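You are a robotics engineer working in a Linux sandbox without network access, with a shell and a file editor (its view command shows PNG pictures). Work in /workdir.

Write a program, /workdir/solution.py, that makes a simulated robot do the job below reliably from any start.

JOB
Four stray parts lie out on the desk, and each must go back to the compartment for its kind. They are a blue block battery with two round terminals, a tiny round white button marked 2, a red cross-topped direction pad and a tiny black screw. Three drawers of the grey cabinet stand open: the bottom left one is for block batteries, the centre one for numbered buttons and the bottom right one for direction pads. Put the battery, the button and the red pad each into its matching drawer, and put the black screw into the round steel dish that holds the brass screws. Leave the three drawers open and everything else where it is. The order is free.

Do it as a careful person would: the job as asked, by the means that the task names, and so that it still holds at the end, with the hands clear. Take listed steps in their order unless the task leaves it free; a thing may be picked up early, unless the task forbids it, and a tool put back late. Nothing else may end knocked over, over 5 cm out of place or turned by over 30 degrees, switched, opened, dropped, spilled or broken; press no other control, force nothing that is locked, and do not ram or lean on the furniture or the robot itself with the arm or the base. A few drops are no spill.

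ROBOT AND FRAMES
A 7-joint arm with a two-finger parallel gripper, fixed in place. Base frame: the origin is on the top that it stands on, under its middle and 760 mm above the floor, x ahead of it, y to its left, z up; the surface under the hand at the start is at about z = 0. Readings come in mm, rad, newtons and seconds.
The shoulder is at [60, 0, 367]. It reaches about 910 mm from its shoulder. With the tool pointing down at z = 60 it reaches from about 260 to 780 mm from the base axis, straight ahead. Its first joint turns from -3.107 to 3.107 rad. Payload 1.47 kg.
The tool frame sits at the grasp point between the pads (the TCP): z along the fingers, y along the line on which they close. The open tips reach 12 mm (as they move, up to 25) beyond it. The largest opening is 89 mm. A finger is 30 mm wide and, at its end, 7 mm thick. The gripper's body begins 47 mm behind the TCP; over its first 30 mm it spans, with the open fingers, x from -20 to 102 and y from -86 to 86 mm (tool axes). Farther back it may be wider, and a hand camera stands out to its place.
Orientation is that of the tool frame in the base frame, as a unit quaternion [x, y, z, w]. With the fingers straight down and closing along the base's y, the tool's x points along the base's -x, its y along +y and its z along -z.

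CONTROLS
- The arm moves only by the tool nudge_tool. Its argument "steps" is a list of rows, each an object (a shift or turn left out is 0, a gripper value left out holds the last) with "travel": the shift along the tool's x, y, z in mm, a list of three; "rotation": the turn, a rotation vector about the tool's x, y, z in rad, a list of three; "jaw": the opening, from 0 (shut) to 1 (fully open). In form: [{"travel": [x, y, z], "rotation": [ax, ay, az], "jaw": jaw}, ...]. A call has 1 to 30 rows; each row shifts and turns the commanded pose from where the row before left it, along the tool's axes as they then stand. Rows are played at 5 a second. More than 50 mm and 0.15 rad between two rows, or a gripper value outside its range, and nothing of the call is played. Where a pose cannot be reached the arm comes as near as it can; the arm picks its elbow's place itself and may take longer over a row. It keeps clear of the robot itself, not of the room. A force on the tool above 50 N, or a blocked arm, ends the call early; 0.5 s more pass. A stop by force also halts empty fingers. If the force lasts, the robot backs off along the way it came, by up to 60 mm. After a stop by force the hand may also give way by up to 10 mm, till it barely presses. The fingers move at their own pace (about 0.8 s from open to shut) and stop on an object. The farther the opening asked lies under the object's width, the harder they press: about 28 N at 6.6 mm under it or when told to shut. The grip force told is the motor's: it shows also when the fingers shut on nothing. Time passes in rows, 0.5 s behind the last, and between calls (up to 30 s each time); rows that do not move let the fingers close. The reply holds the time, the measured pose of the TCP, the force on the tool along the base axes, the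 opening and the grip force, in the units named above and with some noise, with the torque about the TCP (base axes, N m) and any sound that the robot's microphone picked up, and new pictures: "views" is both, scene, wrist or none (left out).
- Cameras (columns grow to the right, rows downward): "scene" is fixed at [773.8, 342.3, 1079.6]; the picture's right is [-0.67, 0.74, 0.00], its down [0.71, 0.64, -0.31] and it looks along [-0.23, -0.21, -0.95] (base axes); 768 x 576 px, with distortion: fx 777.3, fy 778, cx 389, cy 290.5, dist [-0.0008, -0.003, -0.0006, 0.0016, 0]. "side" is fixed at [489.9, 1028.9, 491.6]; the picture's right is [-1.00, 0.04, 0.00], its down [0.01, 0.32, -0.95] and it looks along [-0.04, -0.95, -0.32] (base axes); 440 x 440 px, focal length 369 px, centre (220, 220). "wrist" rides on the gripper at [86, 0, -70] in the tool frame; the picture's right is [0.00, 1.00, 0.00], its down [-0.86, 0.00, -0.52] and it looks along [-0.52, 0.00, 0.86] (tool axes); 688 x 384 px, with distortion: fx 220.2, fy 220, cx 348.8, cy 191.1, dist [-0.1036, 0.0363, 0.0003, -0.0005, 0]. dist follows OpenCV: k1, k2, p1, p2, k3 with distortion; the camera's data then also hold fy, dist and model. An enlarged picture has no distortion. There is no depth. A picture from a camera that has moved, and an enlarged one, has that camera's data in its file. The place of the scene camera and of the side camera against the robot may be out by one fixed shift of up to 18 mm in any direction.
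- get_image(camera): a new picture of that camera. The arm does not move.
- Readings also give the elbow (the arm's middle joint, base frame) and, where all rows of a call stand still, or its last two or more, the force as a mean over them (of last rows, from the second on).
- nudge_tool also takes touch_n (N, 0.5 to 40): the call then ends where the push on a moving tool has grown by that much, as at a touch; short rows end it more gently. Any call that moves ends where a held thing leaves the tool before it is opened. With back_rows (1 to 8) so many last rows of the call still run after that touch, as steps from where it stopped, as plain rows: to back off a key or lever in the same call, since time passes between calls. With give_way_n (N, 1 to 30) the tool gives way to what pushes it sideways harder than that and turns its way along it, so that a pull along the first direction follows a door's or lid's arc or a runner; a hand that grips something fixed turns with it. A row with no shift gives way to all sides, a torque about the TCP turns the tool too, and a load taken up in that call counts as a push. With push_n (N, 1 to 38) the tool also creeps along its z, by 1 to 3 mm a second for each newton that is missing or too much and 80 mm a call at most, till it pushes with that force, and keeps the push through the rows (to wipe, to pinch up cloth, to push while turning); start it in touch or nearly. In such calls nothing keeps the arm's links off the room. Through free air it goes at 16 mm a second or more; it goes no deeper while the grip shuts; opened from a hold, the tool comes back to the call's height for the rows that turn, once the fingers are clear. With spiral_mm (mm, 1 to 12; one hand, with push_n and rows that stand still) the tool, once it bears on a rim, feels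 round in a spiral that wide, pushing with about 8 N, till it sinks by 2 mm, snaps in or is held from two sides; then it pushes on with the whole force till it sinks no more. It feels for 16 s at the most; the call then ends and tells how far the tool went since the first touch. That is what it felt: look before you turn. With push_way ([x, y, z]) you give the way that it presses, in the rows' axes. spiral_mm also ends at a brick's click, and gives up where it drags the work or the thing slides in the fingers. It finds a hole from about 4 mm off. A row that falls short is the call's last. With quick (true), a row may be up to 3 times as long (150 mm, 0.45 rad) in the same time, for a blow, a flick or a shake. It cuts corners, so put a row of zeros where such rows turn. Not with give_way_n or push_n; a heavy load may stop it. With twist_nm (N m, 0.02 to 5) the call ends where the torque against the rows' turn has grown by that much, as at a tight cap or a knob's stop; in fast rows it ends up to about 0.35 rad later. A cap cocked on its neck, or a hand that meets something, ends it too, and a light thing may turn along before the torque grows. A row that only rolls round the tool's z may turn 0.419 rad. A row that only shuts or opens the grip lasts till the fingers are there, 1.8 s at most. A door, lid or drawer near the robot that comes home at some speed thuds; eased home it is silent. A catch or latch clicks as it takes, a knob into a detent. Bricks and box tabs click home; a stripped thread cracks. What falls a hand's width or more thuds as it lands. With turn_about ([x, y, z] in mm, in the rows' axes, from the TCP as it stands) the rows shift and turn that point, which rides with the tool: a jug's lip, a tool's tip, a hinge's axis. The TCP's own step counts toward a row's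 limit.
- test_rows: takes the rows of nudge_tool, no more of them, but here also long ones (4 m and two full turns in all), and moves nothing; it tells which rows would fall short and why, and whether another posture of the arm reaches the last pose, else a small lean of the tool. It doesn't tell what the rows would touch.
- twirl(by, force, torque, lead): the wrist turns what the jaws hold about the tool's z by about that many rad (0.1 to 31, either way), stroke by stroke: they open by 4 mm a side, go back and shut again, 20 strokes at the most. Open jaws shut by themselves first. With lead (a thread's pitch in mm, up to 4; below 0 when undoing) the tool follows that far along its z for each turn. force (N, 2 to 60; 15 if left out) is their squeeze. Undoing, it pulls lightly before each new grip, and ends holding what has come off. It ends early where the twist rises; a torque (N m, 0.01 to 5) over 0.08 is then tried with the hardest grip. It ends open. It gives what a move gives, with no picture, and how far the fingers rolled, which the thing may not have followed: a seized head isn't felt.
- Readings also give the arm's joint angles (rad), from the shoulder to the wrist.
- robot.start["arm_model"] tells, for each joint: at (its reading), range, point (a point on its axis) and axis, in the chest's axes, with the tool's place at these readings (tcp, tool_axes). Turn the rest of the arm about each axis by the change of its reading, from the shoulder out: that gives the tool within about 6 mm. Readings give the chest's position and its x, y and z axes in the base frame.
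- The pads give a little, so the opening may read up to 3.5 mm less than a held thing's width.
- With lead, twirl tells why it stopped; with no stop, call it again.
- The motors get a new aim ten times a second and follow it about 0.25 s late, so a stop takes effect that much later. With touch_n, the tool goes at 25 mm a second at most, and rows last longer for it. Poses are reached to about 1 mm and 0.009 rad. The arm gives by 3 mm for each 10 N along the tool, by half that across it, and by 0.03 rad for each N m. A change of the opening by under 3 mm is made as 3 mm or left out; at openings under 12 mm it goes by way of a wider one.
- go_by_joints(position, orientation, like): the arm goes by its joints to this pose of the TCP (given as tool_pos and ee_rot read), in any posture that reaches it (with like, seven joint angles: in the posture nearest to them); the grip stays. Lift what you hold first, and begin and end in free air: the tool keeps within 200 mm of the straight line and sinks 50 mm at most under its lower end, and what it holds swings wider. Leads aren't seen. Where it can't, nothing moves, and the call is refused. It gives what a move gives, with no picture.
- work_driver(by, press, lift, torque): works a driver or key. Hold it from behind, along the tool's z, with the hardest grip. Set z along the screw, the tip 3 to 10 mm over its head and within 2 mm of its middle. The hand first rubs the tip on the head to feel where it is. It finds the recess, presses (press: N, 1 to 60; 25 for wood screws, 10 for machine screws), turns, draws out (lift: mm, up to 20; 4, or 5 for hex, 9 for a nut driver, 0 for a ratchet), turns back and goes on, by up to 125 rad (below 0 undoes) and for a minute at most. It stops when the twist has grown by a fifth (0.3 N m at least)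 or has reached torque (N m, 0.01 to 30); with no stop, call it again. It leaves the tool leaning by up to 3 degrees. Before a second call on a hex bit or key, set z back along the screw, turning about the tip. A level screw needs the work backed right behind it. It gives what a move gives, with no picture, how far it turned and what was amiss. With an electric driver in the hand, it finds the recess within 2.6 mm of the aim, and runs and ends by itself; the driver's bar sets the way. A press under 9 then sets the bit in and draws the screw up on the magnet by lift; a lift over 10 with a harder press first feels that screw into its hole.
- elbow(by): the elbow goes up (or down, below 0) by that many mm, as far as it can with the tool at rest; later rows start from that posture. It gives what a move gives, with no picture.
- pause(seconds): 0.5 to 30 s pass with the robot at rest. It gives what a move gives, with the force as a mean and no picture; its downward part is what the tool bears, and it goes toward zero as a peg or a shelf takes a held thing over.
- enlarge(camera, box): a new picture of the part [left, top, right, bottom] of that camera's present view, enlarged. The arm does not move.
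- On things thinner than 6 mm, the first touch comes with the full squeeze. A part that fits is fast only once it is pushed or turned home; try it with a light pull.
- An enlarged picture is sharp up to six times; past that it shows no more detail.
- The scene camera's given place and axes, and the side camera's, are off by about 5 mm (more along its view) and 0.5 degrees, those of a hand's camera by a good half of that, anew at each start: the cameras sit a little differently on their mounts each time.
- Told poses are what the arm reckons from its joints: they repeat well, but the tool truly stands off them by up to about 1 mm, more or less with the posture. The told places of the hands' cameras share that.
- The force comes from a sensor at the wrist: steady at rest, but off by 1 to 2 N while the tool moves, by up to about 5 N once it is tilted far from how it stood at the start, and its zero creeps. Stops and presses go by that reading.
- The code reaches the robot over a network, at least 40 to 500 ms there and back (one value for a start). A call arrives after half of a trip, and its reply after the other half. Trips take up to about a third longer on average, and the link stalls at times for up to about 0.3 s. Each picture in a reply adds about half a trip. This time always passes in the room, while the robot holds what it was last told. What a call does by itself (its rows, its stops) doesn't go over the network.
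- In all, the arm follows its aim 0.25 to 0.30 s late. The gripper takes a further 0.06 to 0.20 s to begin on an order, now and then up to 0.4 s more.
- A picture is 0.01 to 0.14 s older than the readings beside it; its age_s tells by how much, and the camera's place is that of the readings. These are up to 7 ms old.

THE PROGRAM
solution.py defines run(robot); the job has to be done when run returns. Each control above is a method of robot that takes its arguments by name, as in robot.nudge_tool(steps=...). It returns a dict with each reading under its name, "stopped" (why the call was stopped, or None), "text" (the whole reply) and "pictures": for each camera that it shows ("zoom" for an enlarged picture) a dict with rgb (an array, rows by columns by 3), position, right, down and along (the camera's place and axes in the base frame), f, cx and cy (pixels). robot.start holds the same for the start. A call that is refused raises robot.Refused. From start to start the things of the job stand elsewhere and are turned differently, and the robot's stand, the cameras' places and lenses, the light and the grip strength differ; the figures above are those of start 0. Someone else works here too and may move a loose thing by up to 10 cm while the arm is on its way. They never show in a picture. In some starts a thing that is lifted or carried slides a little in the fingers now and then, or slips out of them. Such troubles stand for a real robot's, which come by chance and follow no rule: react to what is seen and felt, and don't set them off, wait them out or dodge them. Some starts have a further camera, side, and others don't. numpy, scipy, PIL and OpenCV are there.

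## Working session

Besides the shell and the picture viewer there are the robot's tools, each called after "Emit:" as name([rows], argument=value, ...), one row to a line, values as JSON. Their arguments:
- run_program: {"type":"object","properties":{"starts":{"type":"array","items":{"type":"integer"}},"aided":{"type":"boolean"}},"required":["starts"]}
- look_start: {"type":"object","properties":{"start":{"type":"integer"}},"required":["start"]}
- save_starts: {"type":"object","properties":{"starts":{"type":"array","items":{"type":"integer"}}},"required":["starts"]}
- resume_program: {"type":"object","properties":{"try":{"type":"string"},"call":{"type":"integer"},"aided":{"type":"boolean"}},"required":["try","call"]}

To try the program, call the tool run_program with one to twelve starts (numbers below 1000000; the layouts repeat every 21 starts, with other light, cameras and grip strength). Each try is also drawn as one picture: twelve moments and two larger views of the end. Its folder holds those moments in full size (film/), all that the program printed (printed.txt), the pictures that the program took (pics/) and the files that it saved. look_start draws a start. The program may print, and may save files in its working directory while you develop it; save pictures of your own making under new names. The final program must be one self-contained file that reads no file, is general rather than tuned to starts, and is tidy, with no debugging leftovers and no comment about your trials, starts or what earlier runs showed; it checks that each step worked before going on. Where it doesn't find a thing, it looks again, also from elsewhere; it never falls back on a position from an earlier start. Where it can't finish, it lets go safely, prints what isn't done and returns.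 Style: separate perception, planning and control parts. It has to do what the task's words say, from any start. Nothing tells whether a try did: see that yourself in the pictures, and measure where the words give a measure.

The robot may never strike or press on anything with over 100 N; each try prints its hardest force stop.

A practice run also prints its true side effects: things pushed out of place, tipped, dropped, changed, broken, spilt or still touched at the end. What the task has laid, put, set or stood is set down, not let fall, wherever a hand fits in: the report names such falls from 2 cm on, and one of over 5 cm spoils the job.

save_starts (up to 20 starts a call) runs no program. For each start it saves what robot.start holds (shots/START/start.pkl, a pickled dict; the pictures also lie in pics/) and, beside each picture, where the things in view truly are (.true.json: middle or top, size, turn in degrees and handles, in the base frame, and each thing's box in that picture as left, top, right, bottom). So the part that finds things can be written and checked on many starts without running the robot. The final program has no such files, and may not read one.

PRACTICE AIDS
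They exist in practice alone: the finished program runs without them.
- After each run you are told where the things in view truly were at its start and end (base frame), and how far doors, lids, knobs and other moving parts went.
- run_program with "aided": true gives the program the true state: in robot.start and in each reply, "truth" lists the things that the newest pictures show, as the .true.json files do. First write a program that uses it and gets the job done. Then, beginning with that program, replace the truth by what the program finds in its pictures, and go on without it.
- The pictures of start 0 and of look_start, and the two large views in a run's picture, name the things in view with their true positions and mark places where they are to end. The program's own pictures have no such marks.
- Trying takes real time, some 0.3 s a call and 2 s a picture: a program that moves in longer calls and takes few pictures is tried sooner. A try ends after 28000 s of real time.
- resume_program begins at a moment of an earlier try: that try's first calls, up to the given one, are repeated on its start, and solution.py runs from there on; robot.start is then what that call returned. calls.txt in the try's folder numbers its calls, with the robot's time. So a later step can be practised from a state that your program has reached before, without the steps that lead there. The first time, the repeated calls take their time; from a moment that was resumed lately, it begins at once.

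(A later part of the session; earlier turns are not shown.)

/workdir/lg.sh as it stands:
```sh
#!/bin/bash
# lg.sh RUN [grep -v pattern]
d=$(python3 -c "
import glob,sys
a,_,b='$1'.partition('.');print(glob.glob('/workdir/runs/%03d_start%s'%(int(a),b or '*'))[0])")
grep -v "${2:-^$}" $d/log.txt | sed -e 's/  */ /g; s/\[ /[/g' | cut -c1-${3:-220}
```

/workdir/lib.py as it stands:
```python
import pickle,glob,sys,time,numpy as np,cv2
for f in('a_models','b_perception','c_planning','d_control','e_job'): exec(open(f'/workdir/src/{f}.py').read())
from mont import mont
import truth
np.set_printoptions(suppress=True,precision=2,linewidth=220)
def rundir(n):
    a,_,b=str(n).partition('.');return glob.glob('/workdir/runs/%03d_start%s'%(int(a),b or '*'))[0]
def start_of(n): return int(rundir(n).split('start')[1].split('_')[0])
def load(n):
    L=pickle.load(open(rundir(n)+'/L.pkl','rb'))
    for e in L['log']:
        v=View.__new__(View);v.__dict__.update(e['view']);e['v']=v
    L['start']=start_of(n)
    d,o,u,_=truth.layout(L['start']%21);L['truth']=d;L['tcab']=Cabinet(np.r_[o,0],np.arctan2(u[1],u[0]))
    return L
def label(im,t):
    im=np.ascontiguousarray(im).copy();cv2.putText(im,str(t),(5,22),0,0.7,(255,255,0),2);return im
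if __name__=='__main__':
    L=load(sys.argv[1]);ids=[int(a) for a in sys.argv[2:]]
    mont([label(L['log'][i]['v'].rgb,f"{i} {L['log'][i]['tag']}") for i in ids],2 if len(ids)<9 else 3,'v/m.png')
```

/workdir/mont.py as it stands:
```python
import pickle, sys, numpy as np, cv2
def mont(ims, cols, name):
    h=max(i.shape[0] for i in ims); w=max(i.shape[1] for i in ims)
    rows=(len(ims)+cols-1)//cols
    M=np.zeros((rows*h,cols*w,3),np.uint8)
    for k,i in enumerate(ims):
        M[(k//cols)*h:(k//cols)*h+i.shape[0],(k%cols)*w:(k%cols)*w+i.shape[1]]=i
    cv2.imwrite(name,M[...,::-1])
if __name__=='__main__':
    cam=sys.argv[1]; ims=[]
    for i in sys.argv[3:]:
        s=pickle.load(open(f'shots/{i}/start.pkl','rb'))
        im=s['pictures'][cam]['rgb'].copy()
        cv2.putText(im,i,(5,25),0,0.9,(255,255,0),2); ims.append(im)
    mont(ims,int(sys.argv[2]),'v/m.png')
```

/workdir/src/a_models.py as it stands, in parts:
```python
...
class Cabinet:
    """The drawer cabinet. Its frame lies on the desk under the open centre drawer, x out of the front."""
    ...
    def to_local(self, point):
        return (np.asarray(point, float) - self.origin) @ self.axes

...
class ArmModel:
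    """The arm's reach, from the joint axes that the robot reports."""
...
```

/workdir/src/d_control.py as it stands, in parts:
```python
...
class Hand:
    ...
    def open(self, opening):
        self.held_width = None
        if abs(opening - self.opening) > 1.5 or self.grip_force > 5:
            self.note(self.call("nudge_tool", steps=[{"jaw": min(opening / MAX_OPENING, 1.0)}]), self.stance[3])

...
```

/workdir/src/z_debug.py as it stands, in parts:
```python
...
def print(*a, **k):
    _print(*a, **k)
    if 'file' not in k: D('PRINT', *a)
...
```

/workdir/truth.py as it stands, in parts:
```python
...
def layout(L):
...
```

View /workdir/v/m.png

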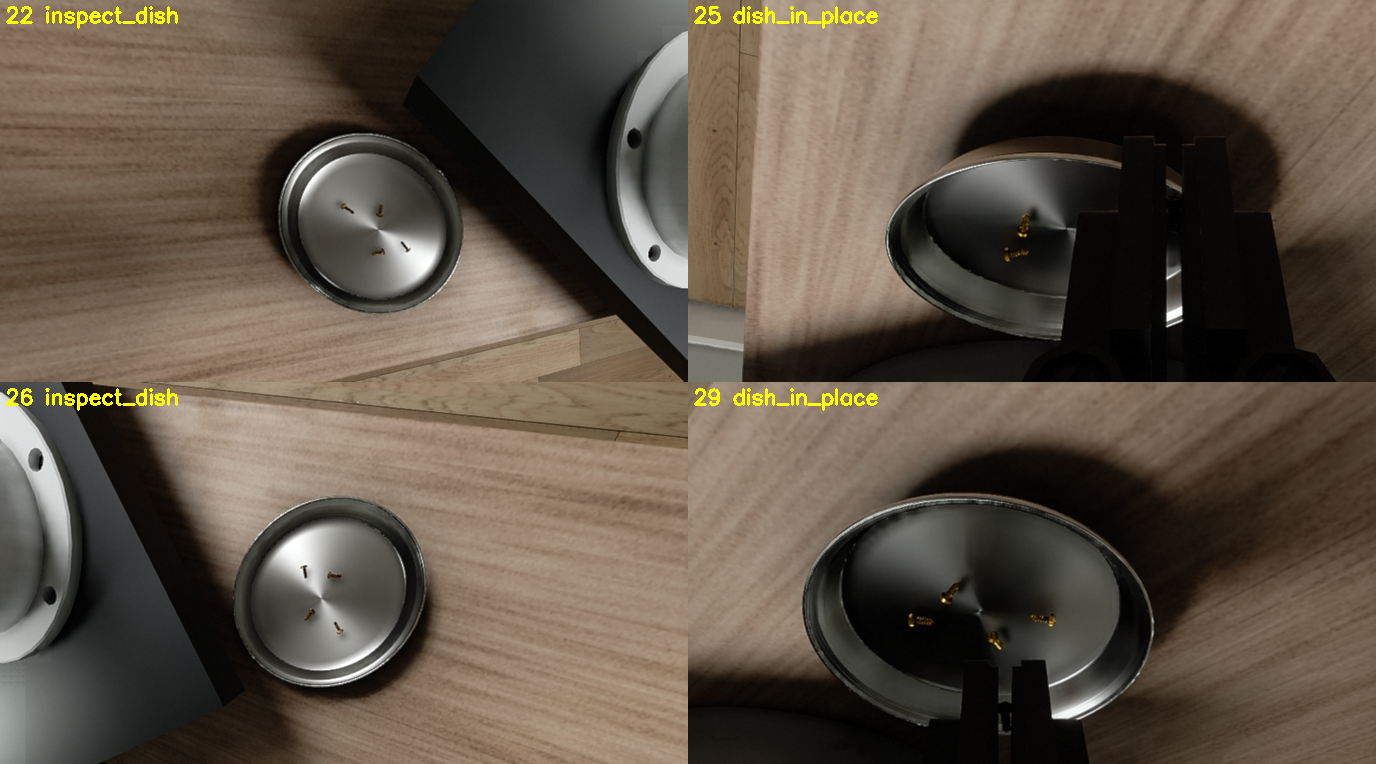

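```bash
cd /workdir && ./lg.sh 12.13 'fit_cab\|nudge' 150 | awk '/pad: put away/{f=1} f' | head -24; echo ....;  ./lg.sh 12.13 'fit_cab\|find_dishes' 170 | awk '/LOOK 9 /{f=1} f' | head -32; ./lg.sh 12.13 | grep 'find_parts.*screw' | head -8 | cut -c1-200
```

```text
PRINT pad: put away
LOOK 41 inspect_dish f 436 eye [303. 270. 236.] [-82. -7. 7.]
 find_dishes [[0.69, [303.8 66.3 24. ]]] 0.1s
 brass_area 71.25 0.0s
LOOK 42 inspect f 721 eye [132. 318. 194.] [-82. -0. -0.]
 find_parts [Part(screw [393.8 -89. ] yaw 4 h 4 q 1.00)] 0.0s
 plan_transfer [Rel(w 4 gtilt 0 gcost 1 at [301. 266. 23.] [-196. -8. 0.] fall 6 sink 3 cost 7), Route([[200, 266, 124], [185, 319, 102], [130, 319, 9
LOOK 43 still_there f 1301 eye [73. 253. 160.] [4. -0. -0.]
 find_parts [Part(screw [391.9 -89.8] yaw 4 h 4 q 0.69)] 0.1s
 still_there [-1.9 -0.8 0. ] 0.1s
PRINT screw: the fingers closed to 0.0 mm instead of 4 mm
 #360 go_by 0 [325.6 127.1 389.8] w 88.8 F [-0.1 0.3 0.5] q [0.4 -0.3 0.1 2.2 0. 1.3 -0. ] 
 straighten None 0.6s
LOOK 44 inspect_dish f 439 eye [292. 266. 233.] [-85. -4. 6.]
 find_dishes [[0.67, [304.8 66.3 24. ]]] 0.1s
 brass_area 72.50 0.0s
LOOK 45 inspect f 760 eye [129. 318. 193.] [-86. 0. 0.]
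 find_parts [Part(screw [391.3 -95.3] yaw 177 h 4 q 1.00)] 0.0s
 plan_transfer [Rel(w 4 gtilt 0 gcost 1 at [303. 272. 24.] [5. 0. 0.] fall 7 sink 3 cost 7), Route([[194, 261, 123], [182, 326, 102], [127, 326, 90]])
LOOK 46 still_there f 1301 eye [64. 266. 161.] [-3. -0. 0.]
 find_parts [Part(screw [389.4 -95.5] yaw 178 h 4 q 0.79)] 0.1s
 still_there [-1.9 -0.2 0. ] 0.1s
PRINT screw: the fingers closed to 0.0 mm instead of 4 mm
LOOK 47 inspect_dish f 412 eye [303. 268. 235.] [-81. -5. 10.]
....
LOOK 9 survey f 456 eye [301. 3. 177.] [501. -1. -27.]
 find_parts [Part(battery [666.4 68.7] yaw 174 h 45 q 1.00)] 0.1s
 #31 nudge 5 [161.1 -76.5 152.6] w 88.8 F [-1.1 1.2 -0.5] q [0.2 0.7 0.3 1.7 -0.9 0.8 -1.4] 
 #32 nudge 27 [127.5 -112.5 164. ] w 88.8 F [0. -0.7 0.3] q [0.2 1.1 0.2 0.8 -0.2 1.4 -0.3] 
 #33 nudge 27 [93.7 -150. 175. ] w 88.8 F [-0.4 0.5 -0.2] q [0.5 1. -0.2 1. 0. 1.1 1.5] 
LOOK 10 examine_drawer f 371 eye [32. -115. 261.] [293. 6. 11.]
 #36 nudge 20 [177.4 51.9 153.2] w 88.8 F [0.2 0. 0. ] q [0.1 0.4 0.1 2.1 -0. 0.7 0.2] 
 #37 nudge 20 [174.6 96.1 130.8] w 88.8 F [-0.4 -0.2 0.7] q [0.1 0.4 0.2 2.1 -0.5 0.8 -0.7] 
 #38 nudge 3 [174.8 96.2 108.1] w 88.8 F [-0.4 -0.3 0.5] q [0.1 0.5 0.2 2.1 -0.5 0.8 -0.6] 
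LOOK 11 inspect f 475 eye [231. 8. 151.] [436. -1. -17.]
 find_parts [Part(battery [663.8 71. ] yaw 170 h 45 q 1.00)] 0.3s
 plan_transfer [Rel(w 18 gtilt 70 gcost 59 at [-7. -127. 57.] [-181. 3. 67.] fall 21 sink 4 cost 75), Route([[175, 96, 108], [194, -8, 99], [120, 4, 71]]), Route([[60, 14
 #41 nudge 1 [174.8 96.4 108.2] w 43.2 F [-0.5 -0.2 0.4] q [0.1 0.5 0.2 2.1 -0.5 0.8 -0.6] 
 #42 nudge 24 [185.2 44.5 103.5] w 43.2 F [-0.3 1.5 -1.3] q [0.5 0.5 -0.1 2.4 0.1 -0.2 0.1] 
 #43 nudge 24 [194.1 -7.3 98.4] w 43.2 F [0.1 1.8 -1.8] q [1.8 1.8 -1.3 1.8 0.5 0.8 1.6] 
 #44 nudge 5 [120.7 3.5 71.7] w 43.2 F [-0.2 1.6 -2.1] q [1.6 1.8 -1.2 1.8 0.5 0.7 1.6] 
LOOK 12 still_there f 568 eye [158. -3. 179.] [305. -0. 70.]
 find_parts [Part(battery [663.1 75.7] yaw 171 h 45 q 1.00)] 0.2s
 still_there [-0.7 4.7 0. ] 0.3s
 #46 nudge 10 4.0 [69.4 9.6 51.7] w 43.2 F [-0.2 1.7 -2. ] q [1.5 1.8 -1.2 1.7 0.4 0.6 1.6] 
 #47 nudge 7 2.5 [64.1 11.9 49.2] w 43.2 F [-0.3 1.9 -1.9] q [1.4 1.8 -1.2 1.7 0.4 0.6 1.6] 
 #48 nudge 1 [64.1 11.8 49.2] w 31.6 F [-0.5 2. -1.9] q [1.4 1.8 -1.2 1.7 0.4 0.6 1.6] 
 #49 nudge 1 [64.1 11.8 49.2] w 43.2 F [-0.3 1.9 -2. ] q [1.4 1.8 -1.2 1.7 0.4 0.6 1.6] 
 #50 nudge 7 [120.7 3.7 71.5] w 43.2 F [-0.2 1.7 -2.2] q [1.6 1.8 -1.2 1.8 0.4 0.6 1.7] 
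PRINT battery: the fingers closed to 31.6 mm instead of 18 mm
 #51 nudge 8 [194.7 -9.4 98.7] w 43.2 F [-0.2 1.6 -2. ] q [1.7 1.7 -1.2 1.8 0.4 0.8 1.7] 
 #52 nudge 1 [194.9 -9.5 98.6] w 88.8 F [-0.1 1.5 -2. ] q [1.7 1.7 -1.2 1.8 0.4 0.8 1.7] 
 #54 nudge 16 [325.7 127.3 389.6] w 88.8 F [-0.2 0. -0.1] q [1.5 -0.5 -0.8 2.2 -0.4 1.4 1.8] 
 #55 go_by 0 [325. 127.3 390. ] w 88.8 F [0. 0.1 0.2] q [0.4 -0.3 0.1 2.2 0. 1.3 -0. ] 
 straighten None 0.7s
 #57 nudge 21 [101.1 -129.5 181.9] w 88.8 F [-0.4 0.2 -0.3] q [0.4 0.9 -0.1 1.1 -0.1 1.1 1.3] 
LOOK 13 examine_drawer f 402 eye [29. -118. 266.] [-53. 1. 9.]
 find_parts [Part(screw [691.1 94.8] yaw 41 h 4 q 0.37), Part(screw [713.9 158.1] yaw 66 h 4 q 0.29)] 0.1s
 find_parts [Part(screw [392.2 -88. ] yaw 4 h 4 q 1.00), Part(screw [308.6 52.4] yaw 141 h 4 q 0.56), Part(screw [507.4 165.9] yaw 134 h 4 q 0.43)] 0.1s
 find_parts [Part(screw [394. -89.1] yaw 6 h 4 q 1.00), Part(screw [556.5 -142.5] yaw 143 h 4 q 0.41), Part(screw [455.6 -218.8] yaw 56 h 4 q 0.33)] 0.2s
 find_parts [Part(screw [391.5 -86.9] yaw 178 h 4 q 1.00), Part(screw [299.4 54.1] yaw 82 h 4 q 0.74), Part(screw [318.5 51.7] yaw 146 h 4 q 0.32), Part(screw [289.8 78.1] yaw 104 h 4 q 0.32)] 0.1s
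 find_parts [Part(screw [314.4 47.7] yaw 141 h 4 q 1.00), Part(screw [300.8 75.2] yaw 1 h 4 q 0.64), Part(screw [297.5 53.1] yaw 129 h 4 q 0.40), Part(screw [509.5 165.5] yaw 172 h 4 q 0.29)] 0.1s
 find_parts [Part(screw [392.1 -88.2] yaw 3 h 4 q 1.00)] 0.1s
 find_parts [Part(screw [393.8 -89. ] yaw 4 h 4 q 1.00)] 0.0s
 find_parts [Part(screw [391.9 -89.8] yaw 4 h 4 q 0.69)] 0.1s
```

```bash
cd /workdir && ./lg.sh 12.13 'fit_cab\|find_dishes' 170 | awk '/LOOK 42 /{f=1} f' | head -14 | tail -9; python3 -c "
exec(open('lib.py').read().split('if __name__')[0])
L=load('12.13');print({k:v for k,v in L['truth'].items() if 'screw' in k or 'battery' in k}, L['mount'])
"; python3 lib.py 12.13 11 12 42 43 45 46
```

```text
 #349 nudge 5 [129.1 319.4 89.3] w 19.6 F [0. 0.3 0.4] q [-0.9 0.7 0.9 2.2 2.3 -0.7 -2.6] 
LOOK 43 still_there f 1301 eye [73. 253. 160.] [4. -0. -0.]
 find_parts [Part(screw [391.9 -89.8] yaw 4 h 4 q 0.69)] 0.1s
 still_there [-1.9 -0.8 0. ] 0.1s
 #351 nudge 10 4.0 [129.6 321. 31.8] w 19.6 F [-0.4 0.3 0.6] q [-0.8 0.8 0.7 2.2 2.1 -0.5 -2.5] 
 #352 nudge 11 2.5 [130.3 321.1 25.4] w 19.6 F [0.4 0.4 1.1] q [-0.7 0.8 0.7 2.2 2.1 -0.5 -2.4] stopped in row 9: the force on the tool changed by as much as was asked; t
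 #353 nudge 1 [129.6 320.5 27.5] w 0.0 F [0.3 0.7 5. ] q [-0.7 0.8 0.7 2.2 2.1 -0.5 -2.4] 
 #354 nudge 1 [129.7 320.7 27.8] w 20.0 F [-0.1 0.2 0.6] q [-0.7 0.8 0.7 2.2 2.1 -0.5 -2.4] 
 #355 nudge 7 [130.2 320.6 86.5] w 20.0 F [-0.4 0.5 0.6] q [-0.9 0.7 0.9 2.2 2.2 -0.7 -2.6] 
{'block battery': {'name': 'block battery', 'centre': [665.0, 72.0, 24.0], 'size': [26.0, 18.0, 48.0], 'yaw': 1.0, 'tilt': 0, 'foot_top_z': [0.0, 49.0], 'box': [242, 216, 255, 233]}, 'screw dish': {'name': 'screw dish', 'centre': [301.0, 62.0, 12.0], 'size': [100.0, 98.0, 24.0], 'yaw': -3.0, 'tilt': 0, 'foot_top_z': [0.0, 24.0], 'box': [179, 54, 231, 111]}} [ 1.21 -0.13 -0.6 ]
```

View /workdir/v/m.png

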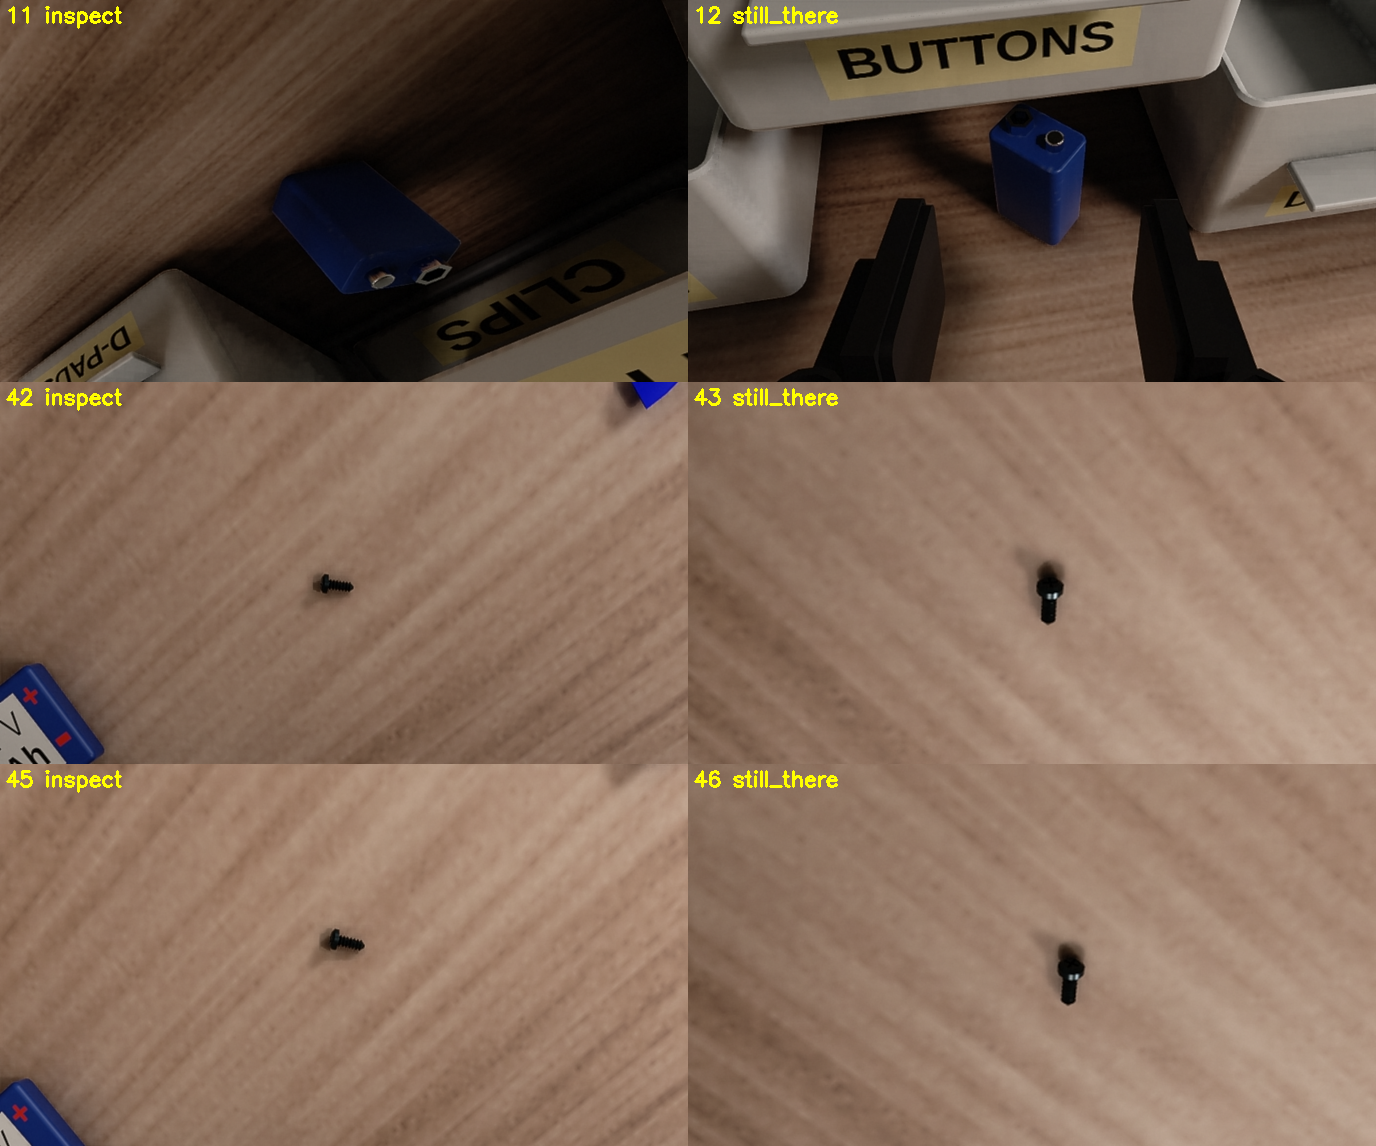

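```bash
cd /workdir && for r in 12.13 12.11 12.12 12.14; do echo == $r; ./lg.sh $r 'xxx' 130 | grep -A1 'nudge [0-9]* 2.5 .* \(19\|20\)\.[0-9] F'| grep -v '^--' | sed 's/stopped.*/STOP/' ; done; ./lg.sh 12.13 | grep -A1 'LOOK.*still_there' | grep screw | cut -c1-70
```

```text
== 12.13
 #352 nudge 11 2.5 [130.3 321.1 25.4] w 19.6 F [0.4 0.4 1.1] q [-0.7 0.8 0.7 2.2 2.1 -0.5 -2.4] STOP
 #353 nudge 1 [129.6 320.5 27.5] w 0.0 F [0.3 0.7 5. ] q [-0.7 0.8 0.7 2.2 2.1 -0.5 -2.4] 
 #373 nudge 10 2.5 [129.1 327.6 25.6] w 19.6 F [-0.2 0.3 1.3] q [-0.3 0.4 0. 2.7 -0.1 0.1 -0.1] STOP
 #374 nudge 1 [127.6 326.4 27.7] w 0.0 F [0.1 0.4 6.3] q [-0.3 0.4 0. 2.7 -0.1 0.1 -0.1] 
 #395 nudge 10 2.5 [129.8 327.6 25.5] w 19.6 F [-0.2 0.3 1.1] q [-0.3 0.4 0. 2.7 -0. 0. 0. ] STOP
 #396 nudge 1 [128.6 326.8 27.9] w 0.0 F [0.5 0.2 6. ] q [-0.3 0.4 0. 2.7 -0. 0. 0. ] 
 #414 nudge 10 2.5 [132.5 323.9 25.5] w 19.6 F [0.1 0.1 0.8] q [-0.4 0.4 0.1 2.6 -0.4 0.1 0.3] STOP
 #415 nudge 1 [131.5 323.3 27.8] w 0.0 F [0.4 0.3 6.1] q [-0.4 0.4 0.1 2.6 -0.4 0.1 0.3] 
 #436 nudge 10 2.5 [134.5 324.4 25.6] w 19.6 F [-0.5 0.5 1.2] q [-0.3 0.4 0. 2.7 -0. 0. 0. ] STOP
 #437 nudge 1 [132.7 323.8 27.6] w 0.0 F [0.3 -0.2 5.5] q [-0.3 0.4 0. 2.7 -0. 0. 0. ] 
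 #458 nudge 11 2.5 [139.7 318.1 25.7] w 20.4 F [0.1 0.1 0.9] q [-0.3 0.4 0. 2.7 -0.1 0. -0.1] STOP
 #459 nudge 1 [138.2 317.6 27.9] w 0.0 F [1.2 0.4 5. ] q [-0.3 0.4 0. 2.7 -0.1 0. -0.1] 
== 12.11
 #143 nudge 11 2.5 [129.4 321. 25.5] w 20.3 F [0.5 0. 0.7] q [-1.7 0.6 0. 2.3 -0. 0.2 -0.2] STOP
 #144 nudge 1 [129.4 321. 25.4] w 3.6 F [0.4 -0.1 0.3] q [-1.7 0.6 0. 2.3 -0. 0.2 -0.2] 
 #173 nudge 11 2.5 [128.6 323.6 25.3] w 20.0 F [0.5 0. 0.6] q [-1.7 0.6 -0. 2.4 0. 0.2 -0.3] STOP
 #174 nudge 1 [128.6 323.6 25.3] w 3.6 F [0.4 -0.2 0.1] q [-1.7 0.6 -0. 2.4 0. 0.2 -0.3] 
 #207 nudge 10 2.5 [127.2 326.7 25.3] w 20.3 F [0.6 -0.2 0.9] q [-1.7 0.6 0. 2.4 -0. 0.2 -0.4] STOP
 #208 nudge 1 [126. 325.7 27.7] w 0.0 F [0.3 0. 4.7] q [-1.7 0.6 0. 2.4 -0. 0.2 -0.4] 
 #228 nudge 10 2.5 [122.6 330.2 25.3] w 20.0 F [0.6 0.2 1.2] q [-1.6 0.6 -0. 2.3 0.1 0.2 -0.4] STOP
 #229 nudge 1 [122.6 330.2 25.3] w 3.6 F [0.6 0. 0.7] q [-1.6 0.6 -0. 2.3 0.1 0.2 -0.4] 
 #254 nudge 11 2.5 [261.6 314.7 25.6] w 19.6 F [0.3 0.1 0.8] q [-1.4 0.4 -0. 2.7 0. 0.1 0.1] STOP
 #255 nudge 1 [261.6 314.7 25.5] w 3.6 F [0.4 0.1 0.4] q [-1.4 0.4 -0. 2.7 0. 0.1 0.1] 
== 12.12
 #165 nudge 11 2.5 [129.6 321.6 25.3] w 19.6 F [-0.2 0.2 0.7] q [-0.1 0.4 0. 2.8 0.2 -0.1 2. ] STOP
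 #166 nudge 1 [129.6 321.6 25.2] w 3.6 F [0.2 0.2 0.6] q [-0.1 0.4 0. 2.8 0.2 -0.1 2. ] 
== 12.14
 #544 nudge 10 2.5 [131.7 317.4 24.4] w 20.4 F [0.3 -0.5 1.1] q [-0.5 0.5 0.2 2.5 -0.7 0.2 0.3] STOP
 #545 nudge 1 [131.7 317.5 24.3] w 3.6 F [0.4 -0.4 0.5] q [-0.5 0.5 0.2 2.5 -0.7 0.2 0.3] 
 find_parts [Part(screw [391.9 -89.8] yaw 4 h 4 q 0.69)] 0.1s
 find_parts [Part(screw [389.4 -95.5] yaw 178 h 4 q 0.79)] 0.1s
 find_parts [Part(screw [387.7 -94.5] yaw 164 h 4 q 1.00)] 0.0s
 find_parts [Part(screw [388.6 -90.5] yaw 166 h 4 q 1.00)] 0.1s
 find_parts [Part(screw [387.4 -89. ] yaw 165 h 4 q 1.00)] 0.1s
 find_parts [Part(screw [387.8 -81.4] yaw 174 h 4 q 1.00)] 0.1s
```

```bash
cd /workdir && sed -n '349,354p' runs/012_start13/calls.txt | cut -c1-150; cat > solution.py <<'EOF'
def run(robot):
    def n(steps, **k):
        return robot.nudge_tool(steps=steps, **k)
    for pre in (1.5, 0.0, 1.5, 3.0, 0.7, 0.0, 1.5, 3.0, 0.7, 1.5):
        r = n([{"travel": [0, 0, 1]}] * 12, touch_n=2.5)
        z0, f0 = r["tool_pos"][2], r["force"][2]
        if pre:
            r = n([{"travel": [0, 0, pre]}])
        z1, f1 = r["tool_pos"][2], r["force"][2]
        r = n([{"jaw": 0.0}])
        z2, f2, w = r["tool_pos"][2], r["force"][2], r["width"]
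        r = n([{"travel": [0, 0, -3]}] * 2)
        w2 = r["width"]
        if w2 > 1:
            n([{"travel": [0, 0, 1]}] * 8, touch_n=1.5)
        n([{"jaw": 20 / 89}])
        print(pre, z0, f0, '|', z1, f1, '|', z2, f2, 'w', w, w2)
        if w2 > 1:
            n([{"travel": [0, 0, -3]}] * 2)
EOF
```

```text
349 637.0 s nudge_tool
350 637.2 s enlarge
351 640.5 s nudge_tool
352 642.9 s nudge_tool
353 644.5 s nudge_tool
354 646.2 s nudge_tool
```

Emit:
resume_program(try="012_start13", call=351)

```text
start 13: the program ran to its end; ended at 744 s after 68 calls; force stops 0; side effects: none; picture: runs/013_start13/film.png
truly, at the start (base frame, mm): block battery middle [665.0, 72.0, 24.0], turned 1.0 degrees; bottom left spares cabinet drawer inside top [794.0, 127.0, 12.0], turned -135.0 degrees; face button middle [501.0, 163.0, 5.0], turned 170.0 degrees; red direction pad middle [430.0, 44.0, 4.0], turned -172.0 degrees; bottom right spares cabinet drawer inside top [630.0, -37.0, 12.0], turned -135.0 degrees; screw dish middle [301.0, 62.0, 12.0], turned -3.0 degrees; repair card middle [361.0, 389.0, 0.0], turned -135.0 degrees; rubber stamp middle [474.0, 502.0, 39.0], turned -135.0 degrees
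truly, at the end (base frame, mm): block battery middle [665.0, 72.0, 24.0], turned 1.0 degrees; face button middle [723.0, 22.0, 94.0], turned -126.0 degrees; red direction pad middle [653.0, -18.0, 16.0], turned -116.0 degrees; small screw middle [388.0, -89.0, 2.0], turned -131.0 degrees; screw dish middle [301.0, 62.0, 12.0], turned -3.0 degrees; white cell pack middle [441.0, -13.0, 5.0], turned -132.0 degrees; blue cell pack middle [473.0, -40.0, 5.0], turned -140.0 degrees; black cell pack middle [506.0, -67.0, 5.0], turned -129.0 degrees; blue pry tool middle [291.0, -191.0, 4.0], turned -128.0 degrees; charger minus contact pin middle [507.0, -196.0, 25.0], slid to -0.0 (shut 0.0, open 2.0); charge key middle [481.0, -221.0, 27.0], slid to -0.0 (shut 0.0, open 2.0); brass screw middle [298.0, 52.0, 16.0], turned -69.0 degrees; store key middle [500.0, -240.0, 27.0], slid to -0.0 (shut 0.0, open 2.0); brass screw middle [304.0, 75.0, 16.0], turned 51.0 degrees; brass screw middle [288.0, 74.0, 16.0], turned -19.0 degrees; cell charger middle [527.0, -216.0, 29.0], turned -135.0 degrees
truly, parts that move: top right spares cabinet drawer slides from 0 (shut) to 125 (open) mm: 0 at the start, 0 to 0 on the way, 0 at the end; middle middle spares cabinet drawer slides from 0 (shut) to 125 (open) mm: 120 at the start, 120 to 120 on the way, 120 at the end; bottom right spares cabinet drawer slides from 0 (shut) to 125 (open) mm: 120 at the start, 120 to 120 on the way, 120 at the end; middle right spares cabinet drawer slides from 0 (shut) to 125 (open) mm: 0 at the start, 0 to 0 on the way, 0 at the end; isopropyl alcohol spray trigger turns from 0 (shut) to 20 (open) degrees: -0 at the start, -0 to -0 on the way, -0 at the end; charge key slides from 0 (shut)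 to 2 (open) mm: -0 at the start, -0 to -0 on the way, -0 at the end; top middle spares cabinet drawer slides from 0 (shut) to 125 (open) mm: 0 at the start, 0 to 0 on the way, 0 at the end; bottom left spares cabinet drawer slides from 0 (shut) to 125 (open) mm: 120 at the start, 120 to 120 on the way, 120 at the end
1.5 25.6 1.2 | 25.5 3.4 | 24.9 3.4 w 3.6 3.6
0.0 25.4 1.0 | 25.4 1.0 | 25.4 0.5 w 3.6 3.6
1.5 25.4 1.1 | 25.4 3.5 | 24.7 3.6 w 3.6 3.6
3.0 25.5 0.8 | 25.5 8.6 | 24.9 7.6 w 3.6 3.6
0.7 25.4 1.3 | 25.4 3.7 | 24.9 0.7 w 3.6 3.6
0.0 25.5 1.0 | 25.5 1.0 | 25.4 0.7 w 3.6 3.6
1.5 25.3 1.1 | 25.3 3.5 | 24.9 3.3 w 3.6 3.6
3.0 25.5 0.9 | 25.5 8.8 | 24.8 7.8 w 3.6 3.6
0.7 25.2 0.7 | 25.2 3.5 | 24.7 1.0 w 4.0 4.0
1.5 25.2 1.0 | 25.2 3.4 | 24.9 3.1 w 3.6 3.6
```

```bash
cd /workdir && ./lg.sh 12.14 'fit_cab\|find_dishes' 190 | awk '/LOOK 10 /{f=1} f' | head -62
```

```text
LOOK 10 examine_drawer f 421 eye [43. -135. 277.] [388. 0. 6.]
 #34 nudge 13 [198.3 90.7 176.1] w 88.7 F [0.5 0.2 0.3] q [-0. 0.5 0.4 1.9 -0.4 1. -0.5] 
 #35 nudge 5 [193.6 103.2 97.2] w 88.7 F [0.3 0. 0.2] q [-0. 0.6 0.4 2. -0.5 0.8 -0.5] 
LOOK 11 inspect f 359 eye [230. 10. 150.] [427. -0. -10.]
 find_parts [Part(battery [665.7 116.2] yaw 49 h 45 q 1.00)] 0.2s
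 plan_transfer [Rel(w 26 gtilt 70 gcost 53 at [49. -100. 65.] [-186. -3. 68.] fall 30 sink 2 cost 87), Route([[194, 103, 97], [153, 13, 126], [147, 2, 71]]), Route([[91, 29, 49], [159, -4, 7
 #38 nudge 1 [193.5 103.2 97.2] w 52.0 F [0.1 -0.1 0.1] q [-0. 0.6 0.4 2. -0.5 0.8 -0.5] 
 #39 nudge 24 [173.2 57.7 112. ] w 52.0 F [-0.1 0.1 -0.1] q [0.8 0.6 -0.5 2.3 -0.2 -0.2 0.6] 
 #40 nudge 24 [152. 13.2 126.3] w 52.0 F [0.2 0.2 0.5] q [1.4 1.6 -1.3 1.3 0.2 1.2 1.8] 
 #41 nudge 5 [147. 2.4 71.7] w 52.0 F [0.2 -0.1 0.3] q [1.3 1.7 -1.2 1.1 0.2 1.2 1.9] 
LOOK 12 still_there f 612 eye [177. -15. 179.] [289. -0. 70.]
 find_parts [Part(battery [667.9 108.5] yaw 11 h 45 q 1.00)] 0.2s
 still_there None 0.3s
 #43 nudge 5 [176.5 -12. 84.1] w 52.0 F [0. 0.3 0.2] q [1.3 1.7 -1.2 1.1 0.2 1.3 1.9] 
 #44 nudge 4 [176.6 -12.2 105. ] w 52.0 F [-0.1 0.6 0.2] q [1.3 1.7 -1.2 1.1 0.2 1.3 1.9] 
 #45 nudge 1 [176.7 -12.3 104.8] w 88.7 F [0. 0.6 0.2] q [1.3 1.7 -1.2 1.1 0.2 1.3 1.9] 
 #47 nudge 17 [334.3 174.7 390.6] w 88.7 F [0.3 0. -0.1] q [1.2 -0.4 -0.6 2.2 -0.2 1.3 2. ] 
 #48 go_by 0 [334.5 175.2 390.1] w 88.7 F [-0.1 0.1 0.5] q [0.7 -0.3 -0.1 2.2 -0. 1.3 0. ] 
 straighten None 0.8s
 #50 nudge 15 [196.9 98.7 91.7] w 88.7 F [-0.2 0.1 -0.3] q [0.5 0.5 -0.1 2.1 0. 0.6 -0.8] 
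LOOK 13 inspect f 402 eye [230. 10. 155.] [65. 0. -4.]
 find_parts [Part(battery [666. 113.7] yaw 12 h 45 q 1.00)] 0.2s
 plan_transfer [Rel(w 26 gtilt 70 gcost 31 at [55. -103. 69.] [-181. -1. 67.] fall 34 sink 4 cost 62), Route([[197, 99, 92], [197, 99, 104], [152, -4, 126], [140, -4, 71]]), Route([[89, 29, 
 #53 nudge 1 [197.1 98.7 91.9] w 42.0 F [-0.1 0. -0.2] q [0.5 0.5 -0.1 2.1 0. 0.6 -0.8] 
 #54 nudge 3 [197.6 98.5 103.4] w 42.0 F [0. -0.3 -0.1] q [0.5 0.5 -0.2 2.1 0. 0.6 -0.8] 
 #55 nudge 24 [174.2 48.2 114.9] w 42.0 F [0.1 0.2 0.2] q [0.9 0.6 -0.4 2.2 0.7 -0.2 0. ] 
 #56 nudge 24 [152.8 -4.5 126.6] w 42.0 F [0.1 0.4 0.3] q [1.2 1.8 -1.5 0.9 0.4 1.5 1.8] 
 #57 nudge 5 [139.6 -3.6 70.8] w 42.0 F [-0.1 0.5 0.2] q [1. 1.8 -1.4 0.7 0.4 1.6 1.9] 
LOOK 14 still_there f 642 eye [166. -25. 179.] [-78. -0. 70.]
 find_parts [Part(battery [668.1 108.7] yaw 14 h 45 q 1.00)] 0.2s
 still_there None 0.3s
 #59 nudge 6 [195.3 -4.3 82.8] w 42.0 F [0. 0.4 0.4] q [1.2 1.8 -1.4 0.8 0.5 1.6 1.9] 
 #60 nudge 4 [194.2 -3.1 105.2] w 42.0 F [0.2 0. 0.3] q [1.2 1.8 -1.4 0.9 0.5 1.6 1.8] 
 #61 nudge 1 [194.1 -2.9 105. ] w 88.4 F [0.3 -0.1 0.5] q [1.2 1.8 -1.4 0.9 0.5 1.6 1.8] 
 #63 nudge 16 [334.5 173.8 390.2] w 88.4 F [0. 0.2 0.1] q [1.2 -0.4 -0.5 2.2 -0.2 1.3 2.1] 
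 #64 go_by 0 [334.8 174.9 390. ] w 88.4 F [0.3 0. -0.1] q [0.6 -0.3 -0.1 2.2 -0. 1.3 0. ] 
 straighten None 0.7s
 #66 nudge 15 [196.2 98.5 92.6] w 88.4 F [0.2 0. 0.2] q [0.5 0.5 -0.1 2.1 0. 0.6 -0.8] 
LOOK 15 inspect f 372 eye [225. 9. 156.] [63. -0. -3.]
 find_parts [Part(battery [666.2 113.9] yaw 8 h 45 q 1.00)] 0.2s
 plan_transfer [Rel(w 26 gtilt 65 gcost 29 at [55. -103. 68.] [-178. 1. 65.] fall 33 sink 4 cost 60), Route([[196, 99, 93], [196, 99, 105], [191, -6, 102], [191, -6, 90], [136, -6, 78]]), Ro
 #69 nudge 1 [196.4 98.7 92.8] w 41.7 F [0. 0.1 0.1] q [0.5 0.5 -0.1 2.1 0. 0.6 -0.8] 
 #70 nudge 3 [196.5 98.9 103.6] w 41.7 F [-0.3 -0.1 0. ] q [0.5 0.5 -0.1 2.1 0. 0.6 -0.8] 
 #71 nudge 23 [193.1 46.3 103.3] w 41.7 F [0.3 -0.1 -0.1] q [1.1 0.7 -0.6 2.2 0.7 -0.1 0.2] 
 #72 nudge 23 [190.5 -5.8 101.8] w 41.7 F [0.1 0.3 0.5] q [1.1 1.7 -1.4 0.8 0.4 1.6 1.9] 
 #73 nudge 3 [191.1 -6.8 90. ] w 41.7 F [-0.3 -0.2 0.4] q [1.1 1.7 -1.3 0.8 0.4 1.6 1.9] 
 #74 nudge 5 [135. -6.2 78.4] w 41.7 F [0. 0. 0.5] q [1. 1.8 -1.3 0.7 0.4 1.6 1.9] 
LOOK 16 still_there f 673 eye [153. -22. 189.] [-82. 0. 65.]
 find_parts [Part(battery [668.4 108.5] yaw 13 h 45 q 1.00)] 0.2s
 still_there None 0.3s
 #76 nudge 6 [190.5 -5.9 90.4] w 41.7 F [-0.2 0.1 0.3] q [1.1 1.7 -1.3 0.8 0.4 1.6 1.9] 
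 #77 nudge 3 [189.7 -6.2 101.4] w 41.7 F [0. 0.4 -0.1] q [1.2 1.7 -1.4 0.8 0.5 1.6 1.9] 
 #78 nudge 1 [189.7 -6.2 101.2] w 88.7 F [0.2 0.3 -0.1] q [1.2 1.7 -1.4 0.8 0.5 1.6 1.9] 
 #80 nudge 16 [334. 174.1 391.4] w 88.7 F [0. 0. 0.1] q [1.2 -0.4 -0.5 2.2 -0.2 1.3 2.1] 
 #81 go_by 0 [335.1 174.9 390.1] w 88.7 F [0. 0.2 0.3] q [0.6 -0.3 -0.1 2.2 -0. 1.3 0. ] 
 straighten None 0.6s
 #83 nudge 26 [134.9 17.2 96.5] w 88.7 F [-0.1 0.3 0.1] q [0.4 0.7 -0.1 1.8 -0.2 0.6 -1.9] 
LOOK 17 inspect f 578 eye [234. 22. 148.] [137. 0. -11.]
 find_parts [Part(battery [664.3 112.6] yaw 18 h 45 q 1.00)] 0.2s
 plan_transfer None 0.6s
PRINT battery: it cannot be carried straight from where it lies
 #86 nudge 5 [190.1 17.3 108.3] w 88.7 F [0.1 -0.2 0.2] q [0.5 0.6 -0.1 1.9 -0.2 0.6 -1.8] 
```

```bash
cd /workdir && ./lg.sh 12.14 'fit_cab\|find_dishes' 190 | awk '/LOOK 17 /{f=1} f' | sed -n '5,18p'; echo ...;  ./lg.sh 12.14 | grep -B7 -A6 -m1 'PRINT centre drawer' | cut -c1-170; echo ...; ./lg.sh 12.14 | grep 'measure_push' | tr '\n' ' '; echo;  ./lg.sh 12.13 | grep -B4 -m1 'did not get' | cut -c1-170
```

```text
 #86 nudge 5 [190.1 17.3 108.3] w 88.7 F [0.1 -0.2 0.2] q [0.5 0.6 -0.1 1.9 -0.2 0.6 -1.8] 
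 #87 nudge 28 [184.9 9.3 123.4] w 88.7 F [0.3 0.1 -0.5] q [0.2 0.6 0.2 2.1 0.8 0.1 -1.3] 
 #88 nudge 28 [178.6 -0.5 138.6] w 88.7 F [-0.1 0.2 0.1] q [0.6 1.4 0.5 0.9 1.4 -1.5 -0.9] 
 #89 nudge 4 [147.4 0.1 122.5] w 88.7 F [0.2 0.3 0.6] q [0.5 1.5 0.5 0.9 1.4 -1.4 -0.9] 
 #90 nudge 8 3.0 [102.9 0.2 122.8] w 88.7 F [-0.2 0.3 0.4] q [0.5 1.5 0.4 0.8 1.4 -1.4 -1. ] 
 #91 nudge 1 [102.6 0.4 123.1] w 67.2 F [-0.1 0.7 0.2] q [0.5 1.5 0.4 0.8 1.4 -1.4 -1. ] 
 #92 nudge 17 [48.8 1.1 123.3] w 67.2 F [-3.9 -2.8 0.7] q [0.4 1.5 0.4 0.7 1.4 -1.3 -1.1] 
 #93 nudge 1 [48.6 1.1 123.2] w 88.7 F [-0.1 0.2 0. ] q [0.4 1.5 0.4 0.7 1.4 -1.3 -1.1] 
 #94 nudge 5 [94. -3.5 123.2] w 88.7 F [-0.2 0.2 0.5] q [0.5 1.5 0.4 0.9 1.4 -1.3 -0.9] 
 #96 nudge 5 [166.9 -0.9 157.4] w 88.7 F [-0.2 0.2 0.1] q [0.5 1.3 0.5 1.1 1.4 -1.5 -0.8] 
 #97 nudge 29 [178.5 -2.1 151.7] w 88.7 F [0.4 0.2 0. ] q [-0.2 1.2 1.1 1.3 2.1 -1. -3.1] 
 #98 nudge 29 [178.3 -1.5 151.3] w 88.7 F [0. 0.2 0. ] q [-0.3 1.5 1.6 1.2 1.6 -1.3 -3.1] 
PRINT battery: the arm did not get where it was sent (None)
 #100 nudge 15 [335.4 174.1 390.5] w 88.7 F [0.1 -0.1 0.2] q [-0.5 0.8 1.8 1.7 2.3 -1.6 -2.7] 
...
 find_parts [Part(battery [666.2 113.9] yaw 17 h 45 q 1.00)] 0.2s
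 plan_transfer None 1.9s
PRINT battery: it cannot be carried straight from where it lies
 #140 nudge 20 [170.5 51.1 107.5] w 88.7 F [0.3 -0.2 0.3] q [0.4 0.6 -0. 2.3 0.6 -0.2 -0.4] 
 #141 nudge 20 [147.9 -0.4 124. ] w 88.7 F [-0.1 -0.1 0.6] q [0.8 1.4 -0.1 0.8 2. -1.2 -0.9] 
 #142 nudge 8 3.0 [102.2 0.6 124.3] w 88.7 F [-0.1 -0.1 0. ] q [0.7 1.5 -0.1 0.8 2. -1.2 -1. ] 
 #143 nudge 1 [102.5 0.6 124.2] w 0.0 F [-0.1 -0.2 0.1] q [0.7 1.5 -0.1 0.8 2. -1.2 -1. ] 
PRINT centre drawer: the fingers closed to 0.0 mm instead of 65 mm
 #144 nudge 1 [102.5 0.6 124.1] w 88.7 F [0. 0.1 0. ] q [0.7 1.5 -0.1 0.8 2. -1.2 -1. ] 
 #145 nudge 5 [148.3 -0.3 124.2] w 88.7 F [0.2 0.1 0.2] q [0.8 1.4 -0.1 0.9 2. -1.2 -0.9] 
 #147 nudge 4 [179.6 -0.6 138.4] w 88.7 F [0.3 -0.2 -0.1] q [0.8 1.4 -0.1 0.9 2. -1.2 -0.9] 
 #148 nudge 29 [187.3 0.4 142.8] w 88.7 F [0.7 -0.4 0.1] q [0.3 0.5 0.1 2. 0.3 0.3 -0.7] 
 #149 nudge 29 [195.2 1.2 147.4] w 88.7 F [0.2 -0.1 -0.2] q [0.5 0.6 -0. 1.8 -0.6 0.7 -1.4] 
LOOK 24 slide_drawer f 466 eye [304. -0. 173.] [134. -1. -25.]
...
 measure_push 8.06 0.1s  measure_push 17.82 0.1s  measure_push 19.87 0.2s  measure_push 4.99 0.1s  measure_push 19.27 0.2s  measure_push 0.80 0.1s 
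 find_parts [Part(battery [664. 74.2] yaw 172 h 45 q 1.00)] 0.2s
 still_there [-0.5 3.7 0. ] 0.3s
 #121 nudge 10 4.0 [108. 6.4 67.6] w 43.2 F [-0.6 2.2 -1.7] q [0.6 1.8 0.2 0.5 1.6 -1.4 -0.9] 
 #122 nudge 3 [119.5 3.4 71.5] w 43.2 F [-0.2 1.7 -1.6] q [0.6 1.7 0.3 0.5 1.6 -1.5 -0.9] 
PRINT battery: the arm did not get where it was sent (None)
```

```bash
cd /workdir && python3 -c "
exec(open('lib.py').read().split('if __name__')[0])
s=pickle.load(open('shots/13/start.pkl','rb'));m=s['arm_model']
for k,v in m.items(): print(k,np.round(v,2).tolist() if not isinstance(v,str) else v)
a=ArmModel(s);print(a.__dict__)
for n in range(21):
    d,o,u,_=truth.layout(n);c=Cabinet(np.r_[o,0],np.arctan2(u[1],u[0]));b=d.get('block battery')
    print(n,'shoulder',c.to_local([60,0,0])[:2].round(),'batt',b and c.to_local(b['centre'])[:2].round(), b and round((b['yaw']-np.degrees(c.yaw))%180))
"; sed -n '/^def measure_push/,/^def measure_white/p' src/b_perception.py; sed -n '/^def fit_edges/,/^def measure_mount/p' src/b_perception.py
```

```text
at [0.78, -0.06, 0.09, 1.83, 0.0, 1.37, -2.28]
range [[-3.05, 3.05], [-2.02, 2.06], [-3.05, 3.05], [-0.05, 3.16], [-3.05, 3.05], [-1.66, 3.11], [-3.05, 3.05]]
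point [[60.0, 0.0, 0.0], [60.0, 0.0, 0.0], [48.3, -11.5, 292.6], [82.4, 28.4, 295.5], [310.8, 295.1, 301.8], [310.8, 295.1, 301.8], [360.3, 352.8, 204.8]]
axis [[0.0, 0.0, 1.0], [-0.7, 0.71, 0.0], [-0.04, -0.04, 1.0], [-0.76, 0.65, -0.0], [0.64, 0.74, -0.2], [-0.76, 0.65, -0.0], [0.0, 0.0, -1.0]]
def measure_push(view, cabinet):
    """How far the centre drawer has been pushed in."""
    def fit(start):
        points, directions = sample_lines(drawer_lines(replace(cabinet, pushed_in=start), CENTRE_DRAWER)[:3], 3.0)

        def model(_, values):
            return cabinet.to_base(points - [values[0] - start, 0, 0]), directions @ cabinet.axes.T

        def visible(_, edges, values):
            return view.sees(edges, replace(cabinet, pushed_in=values[0]))

        return fit_edges([view], model, [start], np.array([10.0]), (5.0, 3.0, 2.5), visible)

    return float(max((fit(start) for start in np.arange(0.0, 121.0, 10.0)), key=lambda result: result[1])[0][0])


def measure_white(view, cabinet):
def fit_edges(views, model, start, spread, reaches, visible):
    """Move a model's edges onto the edges of pictures.

    model(view, parameters) gives points on its edges and their directions, visible(view, points,
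    parameters) tells which of them to use, and `reaches` are the distances searched in successive
    rounds. Returns the parameters and the share of the visible points that found an edge.
    """
    start = np.array(start, float)
    parameters, images = start, [view.logs() for view in views]
    for reach in reaches:
        matches, tried = [], 0
        for view, image in zip(views, images):
            points, directions = model(view, parameters)
            used = np.flatnonzero(visible(view, points, parameters))
            pixels, scale = view.project(points[used]), view.mm_per_pixel(points[used])
            normals = unit(view.project(points[used] + directions[used]) - pixels)[:, ::-1] * [-1, 1]
            offsets = np.linspace(-1, 1, 41) * np.maximum(reach / scale, 2.0)[:, None]
            sides = [pixels[:, None] + (offsets + side)[..., None] * normals[:, None] for side in (-0.8, 0.8)]
            before, after = ([map_coordinates(image[..., c], [s[..., 1], s[..., 0]], order=1, mode="nearest")
                              for c in range(3)] for s in sides)
            step = np.linalg.norm(np.array(after) - before, axis=0)
            best = (step * np.exp(-0.7 * np.linspace(-1, 1, 41) ** 2)).argmax(1)
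            rows = np.arange(len(used))
            found = (step[rows, best] > 0.08) & (best > 1) & (best < 39)
            targets = pixels + offsets[rows, best, None] * normals
            matches.append((view, used[found], targets[found], normals[found] * scale[found, None]))
            tried += len(used)

        def misses(values):
            return np.concatenate([((view.project(model(view, values)[0][used]) - targets) * normals).sum(1)
                                   for view, used, targets, normals in matches])

        parameters = least_squares(lambda values: np.r_[misses(values), (values - start) / spread], parameters,
                                   loss="cauchy", f_scale=reach / 4, x_scale=spread).x
    return parameters, (np.abs(misses(parameters)) < 0.5 * reaches[-1]).sum() / max(tried, 30)


def measure_mount_error(views):Traceback (most recent call last):
  File "<string>", line 4, in <module>
    for k,v in m.items(): print(k,np.round(v,2).tolist() if not isinstance(v,str) else v)
                                  ~~~~~~~~^^^^^
    return _wrapfunc(a, 'round', decimals=decimals, out=out)
    return _wrapit(obj, method, *args, **kwds)
    result = getattr(arr, method)(*args, **kwds)
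numpy._core._exceptions._UFuncOutputCastingError: Cannot cast ufunc 'multiply' output from dtype('float64') to dtype('bool') with casting rule 'same_kind'
```

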